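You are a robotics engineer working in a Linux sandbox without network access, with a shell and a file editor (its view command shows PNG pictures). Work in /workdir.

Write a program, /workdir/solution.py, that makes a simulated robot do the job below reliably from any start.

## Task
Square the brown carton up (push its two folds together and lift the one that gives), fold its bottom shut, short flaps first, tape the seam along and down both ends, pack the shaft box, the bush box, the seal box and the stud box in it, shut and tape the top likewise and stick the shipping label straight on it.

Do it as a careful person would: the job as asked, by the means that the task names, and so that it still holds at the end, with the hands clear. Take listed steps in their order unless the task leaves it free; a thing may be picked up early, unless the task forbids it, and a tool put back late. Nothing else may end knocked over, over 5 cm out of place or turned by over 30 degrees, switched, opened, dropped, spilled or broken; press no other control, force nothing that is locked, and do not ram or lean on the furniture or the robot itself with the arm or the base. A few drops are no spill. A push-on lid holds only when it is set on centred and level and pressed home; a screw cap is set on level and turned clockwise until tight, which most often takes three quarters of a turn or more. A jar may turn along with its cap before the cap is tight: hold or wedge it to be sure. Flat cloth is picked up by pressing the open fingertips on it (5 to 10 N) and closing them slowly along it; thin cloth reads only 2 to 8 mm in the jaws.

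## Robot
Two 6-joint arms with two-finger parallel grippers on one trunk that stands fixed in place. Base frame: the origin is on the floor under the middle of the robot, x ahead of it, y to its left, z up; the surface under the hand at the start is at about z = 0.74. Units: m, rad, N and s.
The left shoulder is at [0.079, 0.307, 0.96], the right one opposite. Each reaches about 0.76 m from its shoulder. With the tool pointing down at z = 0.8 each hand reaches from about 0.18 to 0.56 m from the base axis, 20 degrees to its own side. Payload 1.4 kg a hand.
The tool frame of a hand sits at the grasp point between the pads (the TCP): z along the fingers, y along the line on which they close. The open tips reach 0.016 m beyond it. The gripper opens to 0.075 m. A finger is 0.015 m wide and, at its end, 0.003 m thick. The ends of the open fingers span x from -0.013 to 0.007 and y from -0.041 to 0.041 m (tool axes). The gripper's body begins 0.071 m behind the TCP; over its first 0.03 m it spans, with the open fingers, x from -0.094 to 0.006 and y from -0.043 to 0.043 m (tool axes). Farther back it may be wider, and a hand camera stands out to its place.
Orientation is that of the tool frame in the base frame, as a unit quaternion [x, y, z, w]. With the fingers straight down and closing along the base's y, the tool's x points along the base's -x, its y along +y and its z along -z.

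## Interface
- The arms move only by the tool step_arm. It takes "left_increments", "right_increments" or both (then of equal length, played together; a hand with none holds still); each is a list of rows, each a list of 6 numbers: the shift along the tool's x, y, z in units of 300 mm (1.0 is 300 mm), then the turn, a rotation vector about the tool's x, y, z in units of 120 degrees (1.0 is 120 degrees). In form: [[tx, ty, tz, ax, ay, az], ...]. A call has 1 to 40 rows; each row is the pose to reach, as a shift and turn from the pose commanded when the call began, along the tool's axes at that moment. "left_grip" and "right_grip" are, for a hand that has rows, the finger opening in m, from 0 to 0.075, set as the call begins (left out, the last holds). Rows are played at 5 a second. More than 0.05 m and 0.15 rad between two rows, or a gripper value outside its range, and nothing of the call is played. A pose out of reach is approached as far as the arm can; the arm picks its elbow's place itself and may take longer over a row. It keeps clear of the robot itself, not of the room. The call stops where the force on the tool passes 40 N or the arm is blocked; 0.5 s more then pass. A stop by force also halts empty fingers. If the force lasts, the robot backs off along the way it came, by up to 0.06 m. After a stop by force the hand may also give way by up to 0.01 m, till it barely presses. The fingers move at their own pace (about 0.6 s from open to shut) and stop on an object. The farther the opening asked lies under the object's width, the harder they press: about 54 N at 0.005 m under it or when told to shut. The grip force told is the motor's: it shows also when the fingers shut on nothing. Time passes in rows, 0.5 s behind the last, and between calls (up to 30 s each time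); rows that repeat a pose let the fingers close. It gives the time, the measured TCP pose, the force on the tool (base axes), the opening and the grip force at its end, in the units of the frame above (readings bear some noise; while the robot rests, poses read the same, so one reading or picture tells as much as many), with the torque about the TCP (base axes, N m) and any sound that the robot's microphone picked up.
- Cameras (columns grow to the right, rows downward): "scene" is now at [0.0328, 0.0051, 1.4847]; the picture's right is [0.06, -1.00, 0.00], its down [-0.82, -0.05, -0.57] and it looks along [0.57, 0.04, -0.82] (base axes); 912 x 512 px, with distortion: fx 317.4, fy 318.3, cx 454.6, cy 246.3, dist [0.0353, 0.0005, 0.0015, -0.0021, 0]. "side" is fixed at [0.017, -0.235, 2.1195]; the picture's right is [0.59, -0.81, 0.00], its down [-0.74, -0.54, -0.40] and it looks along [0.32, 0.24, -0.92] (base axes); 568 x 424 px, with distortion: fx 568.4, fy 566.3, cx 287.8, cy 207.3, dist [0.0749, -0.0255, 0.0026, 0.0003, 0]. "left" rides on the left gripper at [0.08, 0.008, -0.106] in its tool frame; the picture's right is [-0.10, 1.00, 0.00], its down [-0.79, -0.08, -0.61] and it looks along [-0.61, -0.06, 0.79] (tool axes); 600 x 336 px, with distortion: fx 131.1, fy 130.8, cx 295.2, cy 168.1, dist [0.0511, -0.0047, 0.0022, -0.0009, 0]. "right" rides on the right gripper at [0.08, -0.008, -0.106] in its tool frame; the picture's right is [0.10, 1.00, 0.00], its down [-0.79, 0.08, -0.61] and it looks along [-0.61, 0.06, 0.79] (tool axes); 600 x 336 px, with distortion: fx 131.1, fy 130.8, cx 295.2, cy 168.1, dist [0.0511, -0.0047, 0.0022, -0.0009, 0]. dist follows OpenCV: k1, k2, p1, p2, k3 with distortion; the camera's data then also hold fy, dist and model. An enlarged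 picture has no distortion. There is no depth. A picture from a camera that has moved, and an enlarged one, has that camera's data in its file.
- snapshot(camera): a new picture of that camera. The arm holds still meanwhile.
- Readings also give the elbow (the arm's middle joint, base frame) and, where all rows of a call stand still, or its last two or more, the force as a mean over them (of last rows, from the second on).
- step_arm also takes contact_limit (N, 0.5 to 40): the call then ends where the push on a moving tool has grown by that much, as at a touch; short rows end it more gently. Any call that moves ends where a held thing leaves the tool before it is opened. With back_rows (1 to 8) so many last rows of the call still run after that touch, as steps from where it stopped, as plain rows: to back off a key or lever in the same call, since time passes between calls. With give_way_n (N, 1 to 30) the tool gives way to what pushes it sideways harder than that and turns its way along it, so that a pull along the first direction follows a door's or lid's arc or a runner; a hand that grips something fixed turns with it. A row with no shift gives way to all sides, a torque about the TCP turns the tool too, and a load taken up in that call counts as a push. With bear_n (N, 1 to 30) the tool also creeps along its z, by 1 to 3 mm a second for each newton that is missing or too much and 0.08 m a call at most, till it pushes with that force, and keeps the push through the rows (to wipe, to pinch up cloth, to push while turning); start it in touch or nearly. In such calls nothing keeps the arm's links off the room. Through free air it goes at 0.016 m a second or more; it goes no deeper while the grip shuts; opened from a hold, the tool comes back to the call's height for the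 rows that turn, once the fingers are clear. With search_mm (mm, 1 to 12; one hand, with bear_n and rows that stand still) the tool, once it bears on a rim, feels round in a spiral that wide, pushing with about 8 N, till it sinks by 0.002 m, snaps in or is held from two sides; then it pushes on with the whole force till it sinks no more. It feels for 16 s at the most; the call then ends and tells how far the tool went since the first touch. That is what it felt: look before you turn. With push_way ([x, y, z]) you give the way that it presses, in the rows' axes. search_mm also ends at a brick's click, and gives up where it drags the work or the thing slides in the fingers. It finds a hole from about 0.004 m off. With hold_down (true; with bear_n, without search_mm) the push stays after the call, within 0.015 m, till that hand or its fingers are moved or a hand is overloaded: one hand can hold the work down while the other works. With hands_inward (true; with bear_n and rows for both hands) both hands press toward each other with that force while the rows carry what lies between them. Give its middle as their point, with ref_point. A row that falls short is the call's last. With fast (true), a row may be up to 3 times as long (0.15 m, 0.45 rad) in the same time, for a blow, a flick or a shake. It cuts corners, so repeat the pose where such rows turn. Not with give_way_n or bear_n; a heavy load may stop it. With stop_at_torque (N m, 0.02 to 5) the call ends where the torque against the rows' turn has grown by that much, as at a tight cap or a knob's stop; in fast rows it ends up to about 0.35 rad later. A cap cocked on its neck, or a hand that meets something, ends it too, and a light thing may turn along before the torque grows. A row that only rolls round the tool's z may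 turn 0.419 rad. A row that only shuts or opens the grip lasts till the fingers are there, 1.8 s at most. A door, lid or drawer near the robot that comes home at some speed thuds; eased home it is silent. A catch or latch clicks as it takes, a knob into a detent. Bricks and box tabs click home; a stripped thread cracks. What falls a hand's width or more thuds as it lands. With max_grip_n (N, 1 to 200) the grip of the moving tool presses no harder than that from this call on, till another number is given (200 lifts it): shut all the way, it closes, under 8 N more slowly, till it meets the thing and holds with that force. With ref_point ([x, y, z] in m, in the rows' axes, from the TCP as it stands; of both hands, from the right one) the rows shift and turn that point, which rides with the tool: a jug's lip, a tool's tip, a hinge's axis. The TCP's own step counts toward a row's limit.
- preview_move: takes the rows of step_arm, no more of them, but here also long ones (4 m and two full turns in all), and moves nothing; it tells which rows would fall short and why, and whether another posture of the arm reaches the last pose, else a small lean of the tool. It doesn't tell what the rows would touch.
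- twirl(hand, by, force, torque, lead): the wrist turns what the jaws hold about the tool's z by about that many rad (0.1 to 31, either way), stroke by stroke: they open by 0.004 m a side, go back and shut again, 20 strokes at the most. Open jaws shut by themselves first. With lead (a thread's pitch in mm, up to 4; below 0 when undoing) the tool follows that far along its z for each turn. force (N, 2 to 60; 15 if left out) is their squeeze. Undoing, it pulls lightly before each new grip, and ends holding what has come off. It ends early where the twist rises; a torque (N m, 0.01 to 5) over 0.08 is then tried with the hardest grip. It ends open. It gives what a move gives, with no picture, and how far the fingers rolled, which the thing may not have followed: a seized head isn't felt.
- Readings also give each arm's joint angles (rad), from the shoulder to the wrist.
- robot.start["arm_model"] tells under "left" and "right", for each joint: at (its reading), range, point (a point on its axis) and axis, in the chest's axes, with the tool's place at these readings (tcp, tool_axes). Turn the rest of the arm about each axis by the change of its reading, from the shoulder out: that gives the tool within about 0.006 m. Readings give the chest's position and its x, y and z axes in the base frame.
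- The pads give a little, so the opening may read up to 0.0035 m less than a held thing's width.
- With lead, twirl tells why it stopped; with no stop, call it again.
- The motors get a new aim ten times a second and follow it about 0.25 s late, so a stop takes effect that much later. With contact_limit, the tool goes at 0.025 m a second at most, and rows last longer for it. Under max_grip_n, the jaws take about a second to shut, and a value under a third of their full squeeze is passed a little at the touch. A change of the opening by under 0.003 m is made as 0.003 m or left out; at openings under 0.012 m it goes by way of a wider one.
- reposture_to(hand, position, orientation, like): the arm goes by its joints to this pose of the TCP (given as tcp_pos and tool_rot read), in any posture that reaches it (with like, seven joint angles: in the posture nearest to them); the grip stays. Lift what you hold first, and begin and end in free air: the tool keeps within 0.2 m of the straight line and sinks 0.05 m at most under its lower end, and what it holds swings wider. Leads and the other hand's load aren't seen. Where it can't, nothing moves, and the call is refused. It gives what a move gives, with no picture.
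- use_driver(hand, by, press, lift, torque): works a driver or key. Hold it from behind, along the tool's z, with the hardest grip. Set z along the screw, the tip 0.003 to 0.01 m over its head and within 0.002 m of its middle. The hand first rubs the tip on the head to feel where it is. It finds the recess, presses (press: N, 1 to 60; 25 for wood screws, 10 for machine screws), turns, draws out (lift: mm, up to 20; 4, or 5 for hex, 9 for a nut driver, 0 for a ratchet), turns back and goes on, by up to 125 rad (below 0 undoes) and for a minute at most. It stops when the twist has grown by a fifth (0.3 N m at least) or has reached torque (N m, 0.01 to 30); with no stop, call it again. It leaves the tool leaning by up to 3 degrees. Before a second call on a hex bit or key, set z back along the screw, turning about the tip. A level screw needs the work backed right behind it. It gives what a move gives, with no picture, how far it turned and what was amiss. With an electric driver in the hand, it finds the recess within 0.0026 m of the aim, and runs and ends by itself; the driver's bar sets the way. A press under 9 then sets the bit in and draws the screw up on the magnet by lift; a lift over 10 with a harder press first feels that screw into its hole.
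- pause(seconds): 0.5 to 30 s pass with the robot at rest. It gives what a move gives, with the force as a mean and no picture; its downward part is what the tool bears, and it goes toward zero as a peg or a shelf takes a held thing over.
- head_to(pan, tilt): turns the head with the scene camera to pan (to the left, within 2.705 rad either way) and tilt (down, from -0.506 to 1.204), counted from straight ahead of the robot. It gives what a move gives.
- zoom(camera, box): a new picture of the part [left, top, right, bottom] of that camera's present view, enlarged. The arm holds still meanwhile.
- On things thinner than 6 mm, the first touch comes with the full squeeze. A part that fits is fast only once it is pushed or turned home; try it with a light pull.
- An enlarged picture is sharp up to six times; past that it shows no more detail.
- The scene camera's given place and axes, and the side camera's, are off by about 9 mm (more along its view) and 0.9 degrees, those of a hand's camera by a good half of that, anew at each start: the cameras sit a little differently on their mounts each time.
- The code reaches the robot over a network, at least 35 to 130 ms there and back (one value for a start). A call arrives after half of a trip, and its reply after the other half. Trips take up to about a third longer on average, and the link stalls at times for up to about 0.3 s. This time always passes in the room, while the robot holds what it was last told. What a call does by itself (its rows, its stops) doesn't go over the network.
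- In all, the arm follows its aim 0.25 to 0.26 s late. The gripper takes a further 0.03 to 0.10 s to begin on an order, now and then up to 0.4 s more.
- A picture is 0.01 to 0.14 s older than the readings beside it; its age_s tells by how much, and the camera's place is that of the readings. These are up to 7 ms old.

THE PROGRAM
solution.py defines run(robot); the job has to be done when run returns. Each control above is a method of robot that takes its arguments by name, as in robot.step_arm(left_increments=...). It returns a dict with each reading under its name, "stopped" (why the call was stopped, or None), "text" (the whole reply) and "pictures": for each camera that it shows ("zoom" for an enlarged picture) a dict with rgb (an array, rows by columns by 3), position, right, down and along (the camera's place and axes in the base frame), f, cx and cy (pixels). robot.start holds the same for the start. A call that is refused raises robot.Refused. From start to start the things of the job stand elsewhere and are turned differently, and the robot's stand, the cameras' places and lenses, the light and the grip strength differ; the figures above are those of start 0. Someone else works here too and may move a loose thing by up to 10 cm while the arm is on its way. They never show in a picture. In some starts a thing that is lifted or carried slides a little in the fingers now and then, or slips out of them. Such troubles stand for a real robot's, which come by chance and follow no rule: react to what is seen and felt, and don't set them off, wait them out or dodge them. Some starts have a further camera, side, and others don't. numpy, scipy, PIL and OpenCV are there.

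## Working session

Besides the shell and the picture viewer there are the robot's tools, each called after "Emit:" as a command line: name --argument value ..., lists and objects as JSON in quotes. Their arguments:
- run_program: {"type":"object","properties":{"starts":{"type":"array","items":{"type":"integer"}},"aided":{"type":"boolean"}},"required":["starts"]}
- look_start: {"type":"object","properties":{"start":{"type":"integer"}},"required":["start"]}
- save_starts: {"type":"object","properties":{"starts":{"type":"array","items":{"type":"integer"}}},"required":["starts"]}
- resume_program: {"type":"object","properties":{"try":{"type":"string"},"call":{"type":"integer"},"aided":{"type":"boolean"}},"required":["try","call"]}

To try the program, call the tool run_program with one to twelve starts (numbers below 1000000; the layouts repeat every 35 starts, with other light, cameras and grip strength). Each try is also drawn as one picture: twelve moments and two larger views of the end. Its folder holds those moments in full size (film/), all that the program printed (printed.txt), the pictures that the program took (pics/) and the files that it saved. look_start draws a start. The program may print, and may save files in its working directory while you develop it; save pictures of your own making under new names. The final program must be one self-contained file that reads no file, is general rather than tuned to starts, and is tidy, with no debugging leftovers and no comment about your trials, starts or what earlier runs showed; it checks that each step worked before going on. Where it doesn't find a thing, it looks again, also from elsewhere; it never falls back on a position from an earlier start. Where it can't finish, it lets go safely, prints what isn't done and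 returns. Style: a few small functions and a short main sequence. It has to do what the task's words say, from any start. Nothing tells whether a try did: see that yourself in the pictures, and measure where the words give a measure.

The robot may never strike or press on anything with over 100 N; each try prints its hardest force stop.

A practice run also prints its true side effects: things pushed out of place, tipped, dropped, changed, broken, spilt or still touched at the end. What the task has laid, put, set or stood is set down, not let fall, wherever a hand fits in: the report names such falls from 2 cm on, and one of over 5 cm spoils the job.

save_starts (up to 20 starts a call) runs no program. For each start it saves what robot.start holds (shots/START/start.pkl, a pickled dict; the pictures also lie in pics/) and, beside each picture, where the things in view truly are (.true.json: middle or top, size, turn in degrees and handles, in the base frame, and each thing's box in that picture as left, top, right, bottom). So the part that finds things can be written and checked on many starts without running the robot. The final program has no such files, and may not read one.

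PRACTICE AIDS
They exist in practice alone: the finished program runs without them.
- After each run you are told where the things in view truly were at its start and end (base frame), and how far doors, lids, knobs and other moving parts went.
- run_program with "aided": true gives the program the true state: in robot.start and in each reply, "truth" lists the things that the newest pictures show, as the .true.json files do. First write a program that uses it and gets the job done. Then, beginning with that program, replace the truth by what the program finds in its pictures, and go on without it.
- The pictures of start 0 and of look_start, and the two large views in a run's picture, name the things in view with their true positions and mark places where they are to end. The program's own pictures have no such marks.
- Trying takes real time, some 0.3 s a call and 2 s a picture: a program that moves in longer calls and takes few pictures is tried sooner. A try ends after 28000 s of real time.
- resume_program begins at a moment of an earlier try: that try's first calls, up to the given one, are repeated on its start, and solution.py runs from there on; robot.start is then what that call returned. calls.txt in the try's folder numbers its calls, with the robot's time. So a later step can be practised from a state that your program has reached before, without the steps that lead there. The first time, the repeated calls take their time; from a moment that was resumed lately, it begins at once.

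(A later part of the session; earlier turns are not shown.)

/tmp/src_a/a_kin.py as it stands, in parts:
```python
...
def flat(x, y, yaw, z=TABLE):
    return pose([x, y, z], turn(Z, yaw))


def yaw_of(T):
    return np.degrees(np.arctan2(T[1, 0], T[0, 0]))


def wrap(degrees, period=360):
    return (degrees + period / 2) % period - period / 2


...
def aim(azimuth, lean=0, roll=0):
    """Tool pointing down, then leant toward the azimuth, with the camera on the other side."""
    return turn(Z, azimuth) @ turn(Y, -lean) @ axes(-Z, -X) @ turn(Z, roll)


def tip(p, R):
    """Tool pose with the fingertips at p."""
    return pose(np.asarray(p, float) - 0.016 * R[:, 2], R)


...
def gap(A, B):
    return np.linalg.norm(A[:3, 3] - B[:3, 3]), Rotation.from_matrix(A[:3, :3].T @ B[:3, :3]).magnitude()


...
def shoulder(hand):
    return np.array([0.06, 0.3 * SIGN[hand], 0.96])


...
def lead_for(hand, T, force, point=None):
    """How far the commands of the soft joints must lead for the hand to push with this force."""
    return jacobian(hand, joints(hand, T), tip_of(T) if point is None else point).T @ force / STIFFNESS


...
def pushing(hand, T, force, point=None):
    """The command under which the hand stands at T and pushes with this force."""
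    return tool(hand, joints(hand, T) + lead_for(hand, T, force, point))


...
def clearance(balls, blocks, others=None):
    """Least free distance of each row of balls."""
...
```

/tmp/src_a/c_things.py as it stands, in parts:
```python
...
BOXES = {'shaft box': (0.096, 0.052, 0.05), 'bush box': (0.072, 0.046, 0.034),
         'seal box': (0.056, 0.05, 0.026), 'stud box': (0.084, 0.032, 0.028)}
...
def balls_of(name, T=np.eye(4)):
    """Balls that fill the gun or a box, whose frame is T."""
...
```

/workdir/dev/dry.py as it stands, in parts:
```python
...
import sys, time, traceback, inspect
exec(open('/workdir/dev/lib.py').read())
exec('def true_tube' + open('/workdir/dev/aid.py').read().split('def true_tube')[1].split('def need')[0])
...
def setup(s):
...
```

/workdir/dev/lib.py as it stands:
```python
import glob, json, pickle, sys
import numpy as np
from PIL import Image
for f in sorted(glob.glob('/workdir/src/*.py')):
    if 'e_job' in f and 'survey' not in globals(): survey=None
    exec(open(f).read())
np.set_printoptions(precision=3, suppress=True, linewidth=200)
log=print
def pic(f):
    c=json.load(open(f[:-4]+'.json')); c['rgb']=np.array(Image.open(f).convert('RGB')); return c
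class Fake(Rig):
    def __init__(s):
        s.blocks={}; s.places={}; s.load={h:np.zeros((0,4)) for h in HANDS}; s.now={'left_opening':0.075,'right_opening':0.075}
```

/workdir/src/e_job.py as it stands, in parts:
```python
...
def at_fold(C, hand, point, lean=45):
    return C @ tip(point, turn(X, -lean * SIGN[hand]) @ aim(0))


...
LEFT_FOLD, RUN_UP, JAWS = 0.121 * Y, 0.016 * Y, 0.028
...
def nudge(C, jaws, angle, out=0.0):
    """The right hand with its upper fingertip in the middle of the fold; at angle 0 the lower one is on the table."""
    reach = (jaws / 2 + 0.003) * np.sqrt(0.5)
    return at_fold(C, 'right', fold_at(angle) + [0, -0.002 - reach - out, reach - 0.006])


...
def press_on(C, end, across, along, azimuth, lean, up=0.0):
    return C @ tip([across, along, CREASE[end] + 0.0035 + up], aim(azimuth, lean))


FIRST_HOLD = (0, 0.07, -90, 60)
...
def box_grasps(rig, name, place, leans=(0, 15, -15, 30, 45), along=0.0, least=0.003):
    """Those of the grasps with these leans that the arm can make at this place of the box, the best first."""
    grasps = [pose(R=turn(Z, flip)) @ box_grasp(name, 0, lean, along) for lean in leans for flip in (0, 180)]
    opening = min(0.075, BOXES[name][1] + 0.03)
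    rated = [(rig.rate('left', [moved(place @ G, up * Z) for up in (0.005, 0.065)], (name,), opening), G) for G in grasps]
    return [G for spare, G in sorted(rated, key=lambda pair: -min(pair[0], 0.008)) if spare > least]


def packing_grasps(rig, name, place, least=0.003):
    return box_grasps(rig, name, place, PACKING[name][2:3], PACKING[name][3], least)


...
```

```bash
cd /workdir && cat > /tmp/t2.py <<'EOF'
exec(open('/workdir/dev/lib.py').read())
def rep(name,h,T,F):
    P=pushing(h,T,np.array(F,float)); d,a=gap(T,P); print(name,F,'lead mm',round(1000*d),'rad',round(a,2),'joint',np.round(lead_for(h,T,np.array(F,float)),2))
C=flat(0.454,-0.039,49)
for F in (14,17,19): rep('hold19',"left",press_on(C,'bottom',*FIRST_HOLD),[0,0,-F])
C=flat(0.478,-0.035,55)
for F in (14,17): rep('hold3',"left",press_on(C,'bottom',*FIRST_HOLD),[0,0,-F])
for lean in (20,30,40): rep('hold lean%d'%lean,"left",press_on(C,'bottom',0,0.07,-90,lean),[0,0,-16])
T=tip([0.73,0.145,0.774],aim(-13,50))
for F in ([0,0,-9],[-2,0,-12],[-5,1,-8]): rep('slide','left',T,F)
C=flat(0.4,0.1,10)
rep('crack L','left',at_fold(C,'left',LEFT_FOLD,38),C[:3,:3]@[0,-24,-3]); rep('crack R','right',nudge(C,0.007,0),C[:3,:3]@[0,24,1])
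EOF
python3 /tmp/t2.py; grep -h "blocked" runs/0*/printed.txt | head -3 | cut -c1-400; grep -h "STOP" runs/073*/o.txt | cut -c1-130; sed -n '/== 3/,$p' runs/073_start10/o.txt | cut -c1-130 | head -40; grep -h "crack\|hover\|square" runs/073_start{25,14,19,3,15,2}/o.txt | grep -v == | cut -c1-60 | tr '\n' ';'
```

```text
hold19 [0, 0, -14] lead mm 127 rad 0.43 joint [ 0.    0.08  0.07  0.28  0.   -0.  ]
hold19 [0, 0, -17] lead mm 153 rad 0.52 joint [ 0.    0.09  0.09  0.34  0.   -0.  ]
hold19 [0, 0, -19] lead mm 170 rad 0.58 joint [ 0.    0.1   0.1   0.38  0.   -0.  ]
hold3 [0, 0, -14] lead mm 129 rad 0.43 joint [ 0.    0.08  0.07  0.28 -0.01 -0.  ]
hold3 [0, 0, -17] lead mm 155 rad 0.52 joint [ 0.    0.09  0.09  0.34 -0.01 -0.  ]
hold lean20 [0, 0, -16] lead mm 66 rad 0.22 joint [ 0.    0.09  0.06  0.07 -0.   -0.  ]
hold lean30 [0, 0, -16] lead mm 86 rad 0.3 joint [ 0.    0.09  0.07  0.14 -0.01 -0.  ]
hold lean40 [0, 0, -16] lead mm 108 rad 0.37 joint [ 0.    0.09  0.08  0.21 -0.01 -0.  ]
slide [0, 0, -9] lead mm 103 rad 0.27 joint [ 0.    0.08  0.05  0.15 -0.   -0.  ]
slide [-2, 0, -12] lead mm 150 rad 0.41 joint [-0.    0.1   0.07  0.24 -0.01 -0.  ]
slide [-5, 1, -8] lead mm 128 rad 0.37 joint [-0.    0.08  0.06  0.24 -0.   -0.  ]
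crack L [  4.168 -23.635  -3.   ] lead mm 74 rad 0.31 joint [-0.09  0.01 -0.   -0.04 -0.3  -0.08]
crack R [-4.168 23.635  1.   ] lead mm 100 rad 0.36 joint [0.12 0.01 0.02 0.1  0.33 0.08]
  STOP 10 stopped in row 3 (left hand): the arm was blocked; the commanded pose is now the measured one []
  STOP 69 stopped in row 4 (left hand): the arm was blocked (hand on something outside); the commanded pose is []
  STOP 78 stopped in row 4 (left hand): the arm was blocked (hand on something outside); the commanded pose is []
  STOP 87 stopped in row 4 (left hand): the arm was blocked (hand on something outside); the commanded pose is []
  STOP 96 stopped in row 4 (left hand): the arm was blocked (hand on something outside); the commanded pose is []
  STOP 103 stopped in row 11 (left hand): the arm was blocked (hand on something outside); the commanded pose i []
  STOP 105 stopped in row 15 (left hand): the arm was blocked (hand on something outside); the commanded pose i []
  STOP 114 stopped in row 4 (left hand): the arm was blocked (hand on something outside); the commanded pose is []
  STOP 123 stopped in row 4 (left hand): the arm was blocked (hand on something outside); the commanded pose is []
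  STOP 82 stopped in row 4 (right hand): the held thing left the tool; the commanded pose is now the measured  []
  STOP 97 stopped in row 6 (right hand): the force on the tool passed its limit at 40 N (the readings are from []
  STOP 102 stopped in row 5 (right hand): the force on the tool passed its limit at 40 N (the readings are from []
  STOP 104 stopped in row 7 (right hand): the force on the tool passed its limit at 40 N (the readings are from []
  STOP 106 stopped in row 6 (right hand): the force on the tool passed its limit at 40 N (the readings are from []
  STOP 74 stopped in row 5 (right hand): the held thing left the tool; the commanded pose is now the measured  []
  STOP 184 None ["row 5 (row 5: the arm can't take that pose from this posture; short by 0.014 m and 0.0 rad)"]
  STOP 73 stopped in row 5 (right hand): the held thing left the tool; the commanded pose is now the measured  []
  STOP 74 stopped in row 6 (left hand): the arm was blocked (hand on something outside); the commanded pose is []
  STOP 76 stopped in row 5 (left hand): the arm was blocked (hand on something outside); the commanded pose is []
  STOP 196 stopped in row 11 (left hand): the arm was blocked (hand on something outside); the commanded pose i []
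  STOP 73 stopped in row 3 (right hand): the held thing left the tool; the commanded pose is now the measured  []
  STOP 166 stopped in row 10 (left hand): the arm was blocked (hand on something outside); the commanded pose i []
  STOP 93 stopped in row 4 (right hand): the held thing left the tool; the commanded pose is now the measured  []
  STOP 103 stopped in row 7 (left hand): the arm was blocked; the commanded pose is now the measured one []
  STOP 200 stopped in row 10 (left hand): the arm was blocked (hand on something outside); the commanded pose i []
  STOP 84 stopped in row 6 (right hand): the held thing left the tool; the commanded pose is now the measured  []
  STOP 85 stopped in row 5 (left hand): the arm was blocked (hand on something outside); the commanded pose is []
  STOP 87 stopped in row 1 (left hand): the arm was blocked (hand on something outside); the commanded pose is []
  STOP 105 stopped in row 2 (left hand): the arm was blocked; the commanded pose is now the measured one []
  STOP 204 stopped in row 2 (right hand): the force on the tool passed its limit at 40 N (the readings are from []
  STOP 206 stopped in row 4 (right hand): the force on the tool passed its limit at 40 N (the readings are from []
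  STOP 207 stopped in row 6 (right hand): the force on the tool passed its limit at 40 N (the readings are from []
  STOP 74 stopped in row 6 (right hand): the held thing left the tool; the commanded pose is now the measured  []
  STOP 166 stopped in row 11 (left hand): the arm was blocked (hand on something outside); the commanded pose i []
== 3 squaring the carton: call 60 t 123 cpu 11 real 442
carton flat [0.425 0.131] 0.746 12.1 
hover 0.002890097423302705 9.999999999999072e-05 0.7370724282778175
crack 10.0 -8.1
crack 25.8 -8.6
cracked True 4.1
lift 11 2.0 [-0.005  0.016  0.016] [ 0.002 -0.003 -0.   ] 0.359
lift 16 2.0 [-0.005  0.012  0.008] [ 0.002 -0.002 -0.001] 0.36
lift 22 3.4 [-0.003  0.008  0.007] [ 0.002 -0.002 -0.001] 0.361
lift 30 3.4 [-0.     0.001  0.002] [ 0.002 -0.001 -0.001] 0.362
lift 45 8.0 [ 0.005 -0.011  0.   ] [ 0.001  0.    -0.001] 0.361
  STOP 82 stopped in row 4 (right hand): the held thing left the tool; the commanded pose is now the measured  []
carton flat [0.438 0.109] 0.789 12.1 bw=172 lw=8
hover 0.010729437251522865 0.01739999999999997 0.736470496440281
crack 2.0 -5.9
crack 2.0 1.3
cracked False 2.0
  STOP 97 stopped in row 6 (right hand): the force on the tool passed its limit at 40 N (the readings are from []
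carton flat [0.475 0.115] 0.787 14.9 bw=178 fbf=4 lbf=-3
  STOP 102 stopped in row 5 (right hand): the force on the tool passed its limit at 40 N (the readings are from []
  STOP 104 stopped in row 7 (right hand): the force on the tool passed its limit at 40 N (the readings are from []
  STOP 106 stopped in row 6 (right hand): the force on the tool passed its limit at 40 N (the readings are from []
Traceback (most recent call last):
  File "solution.py", line 1652, in run
    try: step(rig)
         ~~~~^^^^^
  File "solution.py", line 981, in square_up
    if not crack_open(rig, C, jaws):
           ~~~~~~~~~~^^^^^^^^^^^^^^
  File "solution.py", line 947, in crack_open
    if not meet_folds(rig, C, jaws):
           ~~~~~~~~~~^^^^^^^^^^^^^^
  File "solution.py", line 936, in meet_folds
    rig.travel(hand, moved(T, 0.035 * Z), jaws * (hand == 'right'))
    ~~~~~~~~~~^^^^^^^^^^^^^^^^^^^^^^^^^^^^^^^^^^^^^^^^^^^^^^^^^^^^^
  File "solution.py", line 402, in travel
    raise Trouble('an arm was stopped on its way')
<run_path>.Trouble: an arm was stopped on its way

hover 0.00119009742330267 -9.999999999998725e-05 0.737795419;crack 12.2 -8.8;crack 29.1 -12.2;cracked True 5.5;square 93.7;hover 0.005090097423302685 1.734723475976807e-18 0.738655622;crack 9.2 -6.3;crack 27.1 -10.1;cracked True 5.1;square 93.6;hover 0.005090097423302685 -0.0007000000000000322 0.73863218;crack 10.4 -6.4;crack 26.9 -9.9;cracked True 4.8;square 93.1;hover 0.003090097423302683 -0.0011999999999999771 0.73933089;crack 9.0 -6.2;crack 24.7 -7.0;cracked True 2.1;square 93.6;hover 0.002490097423302638 -0.0009999999999999992 0.73905996;crack 11.3 -7.9;crack 27.6 -10.6;cracked True 4.1;square 90.5;hover -0.0009099025766973207 -0.0010999999999999881 0.742828;crack 10.1 -8.0;crack 26.8 -10.0;cracked True 3.9;square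 91.6;
```

```bash
cd /workdir && for s in 14 25 19 15; do echo $s; grep azimuth runs/073_start$s/o.txt | tr '\n' ' '; echo; grep "fold_long" runs/073_start$s/t.txt | grep -v "swing\|travel" | sed 's/track<bend<fold_long_flaps/B/; s/<_run[a-z_<]*//; s/bw=[0-9]* //; s/ lbf=[0-9]*//; s/ rbf=[0-9]*//; s/o0//g' | head -12 | cut -c1-150; done
```

```text
14
azimuth -135 azimuth -145 azimuth -145 
136 308 track<fold_long_flaps C[475, -27, 876]/53/0 L[100, 12, 251]F[0, 1, 1] R[-105, -10, 254]F[1, 0, 0]   
137 309 B C[475, -27, 876]/53/0 L[94, 12, 256]F[0, 0, 1] R[-98, -13, 254]F[2, 0, -1]   
139 310 B C[482, -26, 876]/55/0 bbf=4 fbf=4 L[87, 11, 256]F[-1, 0, 0] R[-88, -5, 254]F[2, 0, -1]   
140 312 B C[484, -24, 876]/56/0 bbf=13 fbf=9 L[75, 11, 254]F[-4, 0, -1] R[-82, -2, 244]F[6, 0, -1]   
141 313 B C[491, -14, 876]/60/0 bbf=34 fbf=12 L[46, 10, 245]F[-6, 0, -1] R[-80, 1, 245]F[8, 0, -2]   
143 314 B C[508, 23, 877]/66/0 bbf=25 L[-46, 20, 237]F[-1, 1, 1] R[-89, 9, 241]F[3, 0, 0]   
144 315 B C[509, 28, 876]/65/0 bbf=25 L[-40, 21, 219]F[1, 1, 1] R[-90, 2, 230]F[1, 0, -1]   
145 316 B C[510, 29, 876]/66/0 bbf=25 L[-38, 14, 213]F[0, 0, 0] R[-89, 3, 207]F[0, 0, 0]   
147 317 B C[510, 30, 876]/65/0 bbf=25 L[-45, 15, 196]F[0, 0, 0] R[-88, 0, 196]F[1, 0, -1]   
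148 318 B C[510, 29, 876]/65/0 bbf=25 L[-46, 16, 193]F[0, 0, 0] R[-87, 0, 194]F[2, 0, -2]   
149 324 fold_long_flaps C[510, 29, 876]/65/0 bbf=25 L[-45, 17, 193]F[0, 0, -1] R[-87, 0, 194]F[2, 0, -2]   
150 326 fold_long_flaps C[510, 31, 876]/66/0 bbf=25 L[21, 1, 272]F[0, 0, 0] R[-155, 16, 270]F[-1, 0, 1]   
25
azimuth -135 azimuth -145 azimuth -155 
150 327 track<fold_long_flaps C[445, -26, 876]/51/0 L[101, 12, 254]F[0, 0, 0] R[-105, -10, 253]F[0, 0, 0]   
151 328 B C[445, -26, 876]/51/0 L[95, 12, 255]F[0, 0, 0] R[-98, -13, 254]F[1, 0, 0]   
153 329 B C[453, -24, 876]/54/0 bbf=5 fbf=4 L[84, 12, 254]F[-2, 0, 0] R[-90, -3, 252]F[2, 0, 0]   
154 330 B C[459, -22, 876]/55/0 bbf=13 fbf=9 L[73, 12, 253]F[-5, -1, -1] R[-84, 1, 245]F[6, 0, -1]   
155 331 B C[463, -13, 876]/59/0 bbf=38 fbf=11 L[44, 12, 241]F[-6, 0, 0] R[-81, 4, 243]F[9, 0, -2]   
157 332 B C[480, 22, 876]/66/0 bbf=24 L[-41, 23, 240]F[-1, 1, 0] R[-89, 13, 241]F[4, 0, 0]   
158 333 B C[483, 30, 876]/66/0 bbf=24 L[-45, 21, 226]F[0, 0, 0] R[-89, 6, 233]F[2, 0, -1]   
159 334 B C[483, 30, 876]/66/0 bbf=24 L[-39, 18, 207]F[0, 0, 0] R[-90, 8, 209]F[1, 0, -1]   
161 335 B C[484, 31, 876]/66/0 bbf=24 L[-45, 16, 197]F[0, 0, -1] R[-89, 5, 195]F[2, 0, -2]   
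162 341 fold_long_flaps C[484, 31, 876]/66/0 bbf=24 L[-46, 16, 196]F[0, 0, -1] R[-89, 5, 195]F[2, 0, -2]   
163 343 fold_long_flaps C[484, 31, 876]/66/0 bbf=24 L[21, 2, 272]F[0, 0, 0] R[-155, 23, 270]F[-1, 0, 1]   
167 347 track<fold_long_flaps C[484, 31, 876]/66/0 bbf=24 L[71, 12, 252]F[1, 0, 1] R[-103, -11, 256]F[1, 0, -1]   
19
azimuth -135 
135 296 track<fold_long_flaps C[446, -42, 876]/48/0 L[103, 13, 252]F[0, 0, 0] R[-103, -11, 253]F[1, 0, 0]   
136 297 B C[446, -42, 876]/48/0 L[96, 11, 256]F[0, 0, 0] R[-95, -12, 255]F[1, 0, 0]   
138 298 B C[447, -41, 877]/48/0 bbf=3 fbf=4 L[86, 11, 254]F[-1, 0, 0] R[-82, -12, 254]F[2, 0, 0]   
139 299 B C[451, -40, 876]/49/0 bbf=9 fbf=11 L[76, 11, 253]F[-3, 0, -1] R[-75, -6, 247]F[4, 0, -1]   
140 300 B C[451, -40, 876]/49/0 bbf=19 fbf=24 L[63, 10, 250]F[-6, -1, -2] R[-58, -7, 249]F[6, 0, -3]   
142 301 B C[449, -41, 876]/49/0 bbf=37 fbf=37 L[44, 10, 241]F[-7, -1, -3] R[-43, -7, 240]F[7, 0, -4]   
143 302 B C[448, -43, 876]/49/0 bbf=58 fbf=55 ftf=3 L[29, 10, 227]F[-7, 0, -3] R[-29, -7, 226]F[7, 0, -4]   
144 303 B C[449, -43, 876]/49/0 bbf=77 fbf=70 ftf=3 L[12, 12, 212]F[-5, 1, -3] R[-20, -7, 212]F[5, 0, -4]   
146 304 B C[448, -42, 876]/49/0 bbf=85 fbf=81 L[7, 13, 203]F[-4, 1, -5] R[-16, -8, 199]F[5, -1, -5]   
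147 304 B C[448, -42, 876]/49/0 bbf=90 fbf=83 L[0, 15, 196]F[-1, 1, -5] R[-14, -13, 198]F[3, -1, -5]   
148 310 fold_long_flaps C[448, -42, 876]/49/0 bbf=90 fbf=83 L[-1, 16, 195]F[-1, 1, -5] R[-13, -12, 198]F[3, -1, -5]   
149 312 fold_long_flaps C[451, -40, 876]/49/0 bbf=52 fbf=47 L[85, 12, 274]F[0, 0, -1] R[-90, -6, 272]F[-2, 0, 1]   
15
azimuth -135 azimuth -145 
137 311 track<fold_long_flaps C[483, -35, 876]/58/0 L[103, 11, 250]F[0, 1, 1] R[-105, -10, 254]F[1, 0, 0]   
138 312 B C[483, -35, 876]/58/0 L[98, 12, 256]F[0, 0, 1] R[-97, -12, 255]F[1, 0, -1]   
140 313 B C[484, -35, 876]/58/0 bbf=4 fbf=4 L[88, 12, 255]F[-1, 0, 0] R[-84, -12, 252]F[2, 0, 0]   
141 314 B C[492, -34, 876]/62/0 bbf=11 fbf=9 L[77, 11, 253]F[-4, 0, 0] R[-78, -1, 248]F[5, 0, -1]   
142 315 B C[494, -31, 876]/62/0 bbf=27 fbf=16 L[56, 11, 247]F[-6, 0, -1] R[-70, -1, 246]F[8, 0, -3]   
144 316 B C[491, -32, 876]/64/0 bbf=41 fbf=37 L[42, 10, 238]F[-7, 1, -1] R[-48, -3, 239]F[8, 0, -3]   
145 317 B C[492, -31, 876]/64/0 bbf=60 fbf=56 L[18, 13, 230]F[-6, 1, -2] R[-37, -2, 227]F[8, 0, -4]   
146 318 B C[497, -15, 876]/69/0 bbf=32 fbf=55 L[-14, 20, 221]F[-4, 0, -4] R[-37, -2, 228]F[8, -2, -7]   
148 320 B C[498, -13, 876]/69/0 bbf=32 btf=5 fbf=55 ftf=-4 L[-13, 18, 220]F[-6, -4, -10] R[-37, -4, 226]F[9, -3, -12]   
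149 320 B C[499, -13, 876]/69/0 bbf=32 btf=5 fbf=55 ftf=-4 L[-12, 17, 219]F[-6, -8, -15] R[-37, -4, 224]F[8, -3, -15]   
150 321 B C[499, -13, 876]/69/0 bbf=32 btf=5 fbf=55 ftf=-4 L[-10, 17, 218]F[-5, -8, -15] R[-37, -4, 224]F[7, -3, -15]   
152 322 B C[499, -12, 876]/69/0 bbf=32 btf=6 fbf=56 ftf=-4 L[-10, 16, 218]F[-5, -9, -15] R[-37, -5, 223]F[6, -3, -15]   
```

```bash
cd /workdir && for s in 14 25 15; do echo $s; grep "fold_short" runs/073_start$s/t.txt | grep -v "swing\|travel" | sed 's/track<bend<fold_short_flaps/B/; s/<_run[a-z_<]*//; s/bw=[0-9]* //; s/o0//g' | sed -n '3,9p;12,14p' | cut -c1-130; done; grep -h "crack_open\|lift_fold\|square_up" runs/073_start10/t.txt | sed -n '7,19p' | sed 's/<_run[a-z_<]*//; s/<square_up//' | cut -c1-150;  grep -h "lift_fold\|square_up" runs/073_start25/t.txt | sed -n '11,36p' | sed 's/<_run[a-z_<]*//; s/<square_up//; s/insist<//' | cut -c1-170
```

```text
14
100 231 B C[489, 35, 876]/8/0 lbf=5 rbf=4 L[0, 120, 252]F[0, -1, 0] R[1, -119, 251]F[0, 1, 0]   
101 232 B C[489, 35, 876]/8/0 lbf=15 rbf=12 L[3, 107, 249]F[0, -4, -2] R[1, -109, 251]F[1, 4, -2]   
102 233 B C[489, 36, 876]/8/0 lbf=30 rbf=29 L[2, 89, 242]F[0, -5, -2] R[2, -92, 241]F[0, 5, -2]   
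104 234 B C[488, 39, 876]/9/0 lbf=45 rbf=47 L[1, 72, 230]F[0, -5, -2] R[2, -76, 231]F[0, 6, -2]   
105 235 B C[488, 39, 876]/8/0 bbf=-2 fbf=-2 lbf=59 rbf=59 L[0, 61, 220]F[0, -6, -3] R[2, -70, 223]F[0, 7, -4]   
106 236 B C[486, 43, 876]/8/0 lbf=76 rbf=81 L[0, 40, 205]F[0, -3, -3] R[-1, -52, 208]F[0, 5, -4]   
108 237 B C[485, 43, 876]/9/0 lbf=88 rbf=99 L[1, 37, 188]F[0, -1, -3] R[0, -48, 187]F[0, 2, -4]   
112 240 B C[486, 43, 876]/8/0 lbf=130 rbf=153 L[2, 64, 141]F[0, 1, -3] R[3, -77, 141]F[0, -1, -2]   
113 241 B C[486, 43, 876]/8/0 lbf=140 rbf=159 L[1, 68, 126]F[0, 2, -2] R[-4, -82, 121]F[0, -3, 0]   
114 242 B C[488, 36, 876]/9/0 lbf=160 rbf=165 L[-2, 92, 115]F[0, 2, 0] R[-4, -91, 121]F[0, -3, 0]   
25
114 249 B C[464, 2, 876]/5/0 lbf=6 rbf=5 L[3, 120, 253]F[0, -1, 0] R[0, -119, 250]F[0, 1, 1]   
115 250 B C[464, 2, 876]/5/0 lbf=15 rbf=14 L[4, 107, 248]F[0, -4, -2] R[2, -107, 250]F[0, 4, -1]   
116 251 B C[464, 3, 876]/5/0 lbf=30 rbf=32 L[3, 88, 241]F[0, -5, -2] R[2, -88, 243]F[0, 6, -2]   
118 252 B C[464, 3, 876]/5/0 bbf=-2 lbf=44 rbf=47 L[2, 74, 231]F[0, -5, -3] R[2, -74, 233]F[0, 6, -3]   
119 254 B C[464, 5, 876]/5/0 bbf=-3 fbf=-2 lbf=59 rbf=64 L[2, 63, 219]F[0, -6, -4] R[2, -64, 222]F[0, 7, -5]   
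120 254 B C[462, 6, 876]/5/0 lbf=79 rbf=89 L[0, 41, 202]F[0, -3, -3] R[-2, -49, 201]F[0, 4, -4]   
122 256 B C[462, 6, 876]/5/0 lbf=89 rbf=100 L[0, 40, 190]F[0, -1, -3] R[-2, -45, 188]F[0, 2, -4]   
126 259 B C[462, 6, 876]/5/0 lbf=135 rbf=150 L[3, 67, 137]F[0, 1, -3] R[0, -74, 136]F[0, -2, -2]   
127 260 B C[462, 6, 876]/5/0 ftf=2 lbf=150 rbf=165 L[0, 78, 120]F[0, 2, 0] R[0, -87, 121]F[0, -2, 0]   
128 260 B C[463, 2, 876]/4/0 lbf=156 rbf=166 L[0, 89, 124]F[0, 2, 0] R[0, -89, 122]F[0, -3, 1]   
15
101 234 B C[389, 119, 876]/20/0 lbf=4 rbf=4 L[0, 116, 250]F[0, -1, 0] R[2, -117, 254]F[0, 1, 0]   
102 235 B C[389, 119, 876]/20/0 lbf=14 rbf=12 L[2, 104, 247]F[0, -3, -2] R[1, -108, 251]F[1, 4, -1]   
103 236 B C[389, 119, 876]/20/0 lbf=29 rbf=27 L[2, 87, 240]F[0, -5, -2] R[3, -91, 243]F[1, 5, -3]   
105 238 B C[387, 119, 876]/20/0 lbf=44 rbf=45 L[2, 72, 229]F[0, -5, -3] R[3, -73, 231]F[0, 6, -3]   
106 238 B C[386, 119, 876]/20/0 bbf=-3 fbf=-2 lbf=58 rbf=62 L[2, 62, 218]F[0, -7, -5] R[4, -63, 220]F[0, 6, -4]   
107 240 B C[385, 120, 876]/20/0 lbf=78 rbf=82 L[2, 49, 200]F[0, -5, -4] R[1, -52, 203]F[0, 5, -5]   
109 241 B C[385, 120, 876]/20/0 lbf=91 rbf=101 L[1, 46, 185]F[0, -3, -4] R[0, -45, 182]F[0, 2, -4]   
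113 244 B C[385, 120, 876]/20/0 lbf=135 rbf=146 L[4, 66, 138]F[0, 1, -3] R[1, -72, 136]F[0, -2, -3]   
114 245 B C[385, 120, 876]/20/0 ftf=2 lbf=150 rbf=162 L[1, 78, 124]F[0, 2, -1] R[-3, -85, 118]F[0, -2, 0]   
115 246 B C[388, 118, 876]/20/0 lbf=161 rbf=164 L[-1, 92, 122]F[0, 3, 0] R[-3, -87, 118]F[0, -3, 1]   
68 138 meet_folds<crack_open C[439, 70, 748]/12/90 bw=178 L[0, 200, -2]F[0, -8, -5]o0 R[-4, -202, 10]F[0, 7, 0]o6   
69 141 crack_open C[438, 71, 759]/12/90 bw=170 L[2, 196, -1]F[-1, -17, -6]o0 R[-6, -196, 35]F[0, 18, 0]o5   
70 143 crack_open C[438, 78, 782]/12/90 bw=154 L[3, 191, -2]F[-1, -8, -4]o0 R[-6, -194, 79]F[0, 7, 0]o6   
71 145 crack_open C[440, 74, 770]/12/90 bw=163 L[2, 196, -1]F[-1, -5, -4]o0 R[-5, -201, 52]F[0, 3, -1]o6   
72 148 crack_open C[441, 69, 751]/13/90 bw=176 L[0, 202, 0]F[0, 0, 0]o0 R[-4, -247, 22]F[0, 0, 0]o6   
73 149 square_up C[441, 69, 751]/13/90 bw=176 R[-4, -234, 28]F[0, 0, -1]o70   
74 151 square_up C[441, 69, 751]/13/90 bw=176 R[1, -188, 29]F[0, 4, -3]o70   
75 152 grip C[440, 71, 753]/13/90 bw=175 R[-5, -185, 22]F[0, 2, 0]o28   
76 155 insist<lift_fold C[440, 69, 768]/13/90 bw=178 L[2, 197, 0]F[-1, -13, -6]o0 R[-5, -159, 43]F[0, 15, -3]o30   
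77 156 insist<lift_fold C[440, 70, 772]/12/90 bw=178 L[0, 197, -1]F[0, -11, -5]o0 R[-4, -160, 50]F[0, 12, -2]o29   
78 157 insist<lift_fold C[440, 72, 779]/13/90 bw=177 L[1, 196, -1]F[0, -9, -5]o0 R[-5, -160, 65]F[0, 10, -2]o29   
79 158 insist<lift_fold C[440, 74, 787]/13/90 bw=176 L[1, 194, -1]F[0, -6, -4]o0 R[-4, -159, 81]F[0, 9, -2]o29   
80 160 insist<lift_fold C[439, 81, 805]/13/90 bw=172 L[1, 189, -1]F[0, -5, -4]o0 R[-2, -153, 113]F[0, 10, -2]o29   
79 156 lift_fold C[409, 69, 769]/9/90 bw=164 L[1, 199, 0]F[0, -12, -6]o0 R[1, -166, 47]F[0, 14, -1]o29   
80 157 lift_fold C[408, 72, 776]/9/90 bw=159 L[1, 197, 0]F[0, -10, -6]o0 R[1, -165, 62]F[0, 11, -1]o29   
81 158 lift_fold C[407, 77, 786]/9/90 bw=151 L[1, 192, -1]F[0, -8, -5]o0 R[2, -161, 83]F[0, 8, -2]o30   
82 160 lift_fold C[406, 89, 802]/9/90 bw=137 L[2, 181, -1]F[0, -6, -5]o0 R[1, -150, 117]F[0, 6, -2]o30   
83 162 lift_fold C[405, 107, 822]/8/89 bw=124 L[-3, 163, -1]F[0, -4, -5]o0 R[3, -130, 157]F[1, 12, -5]o34   
84 165 lift_fold C[395, 157, 829]/10/89 bw=85 L[3, 114, 0]F[0, -5, -6]o0 R[1, -98, 181]F[2, 12, -9]o26   stopped in row 6 (right hand): the held thing left the tool; the 
85 166 lift_fold C[394, 169, 827]/11/90 bw=77 L[2, 102, 1]F[0, -5, -6]o0 R[1, -87, 178]F[0, 3, -5]o26   stopped in row 5 (left hand): the arm was blocked (hand on somethi
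86 167 lift_fold C[392, 171, 826]/10/89 bw=75 L[3, 100, -1]F[0, -5, -5]o0 R[1, -84, 175]F[0, 1, -4]o27   
87 168 lift_fold C[393, 172, 826]/11/90 bw=76 L[2, 100, 1]F[0, -6, -6]o0 R[2, -85, 179]F[3, 16, -13]o26   stopped in row 1 (left hand): the arm was blocked (hand on somet
88 170 lift_fold C[389, 192, 817]/10/90 bw=60 L[3, 79, -1]F[0, -5, -6]o0 R[0, -68, 158]F[0, 0, -4]o26   
89 171 lift_fold C[386, 194, 808]/9/90 bw=45 ltf=3 L[4, 77, -1]F[0, -5, -6]o0 R[-2, -56, 136]F[1, 1, -4]o26   
90 202 square_up C[387, 194, 809]/9/90 bw=45 ltf=3 L[4, 78, 0]F[0, -6, -6]o0 R[-3, -56, 136]F[1, 1, -4]o29   
91 206 insist C[395, 128, 827]/8/90 bw=86 R[6, -135, 183]F[0, 0, 1]o29   
92 207 insist C[395, 128, 827]/8/90 bw=86 L[13, 168, 8]F[-2, 0, -1]o0 bush[484, 496, 757]/-2/0  
93 209 shift C[395, 128, 827]/8/90 bw=86 L[17, 195, 73]F[-1, 1, -1]o0   
```

```bash
cd /workdir && cat > /tmp/t3.py <<'EOF'
exec(open('/workdir/dev/dry.py').read().split("if __name__")[0])
for s in range(35):
    rig = setup(s); out=[]
    saved=dict(rig.blocks)
    for n in BOXES:
        rig.blocks={k:v for k,v in saved.items() if k not in BOXES and k!='carton'}
        B=rig.places[n]; d=(B[:3,3]-shoulder('left'))[:2]; az=np.degrees(np.arctan2(d[1],d[0]))
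        g=box_grasps(rig,n,B); pg=packing_grasps(rig,n,B)
        if not g: out.append(f"{n[:4]} d{np.linalg.norm(d):.2f} phi{wrap(yaw_of(B)-az,180):.0f} leaf{1000*clearance(balls_of(n,B)[None],saved['leaflet'])[0]:.0f}")
    if out: print(s,*out,sep=' | ')
EOF
python3 /tmp/t3.py; grep -h "slide_box" runs/073_start{2,3,10,14,15,19,25}/t.txt | wc -l
```

```text
0 | shaf d0.68 phi18 leaf14
1 | bush d0.68 phi-28 leaf-10
3 | shaf d0.57 phi-74 leaf66 | bush d0.57 phi-85 leaf68
5 | shaf d0.60 phi79 leaf26
6 | stud d0.16 phi-67 leaf448
7 | shaf d0.63 phi69 leaf4
8 | shaf d0.61 phi50 leaf2
9 | bush d0.59 phi-80 leaf52
10 | shaf d0.68 phi-12 leaf90 | bush d0.68 phi-78 leaf32
11 | bush d0.59 phi65 leaf124
13 | shaf d0.63 phi-75 leaf122
17 | shaf d0.59 phi-77 leaf60
20 | shaf d0.60 phi85 leaf28
21 | shaf d0.64 phi55 leaf113 | bush d0.62 phi-85 leaf207
23 | shaf d0.68 phi54 leaf9
24 | stud d0.14 phi-67 leaf446
26 | shaf d0.68 phi32 leaf141 | seal d0.53 phi84 leaf87
27 | seal d0.63 phi55 leaf25
29 | shaf d0.53 phi-89 leaf151
30 | seal d0.59 phi67 leaf66
34 | shaf d0.59 phi-62 leaf99
0
```

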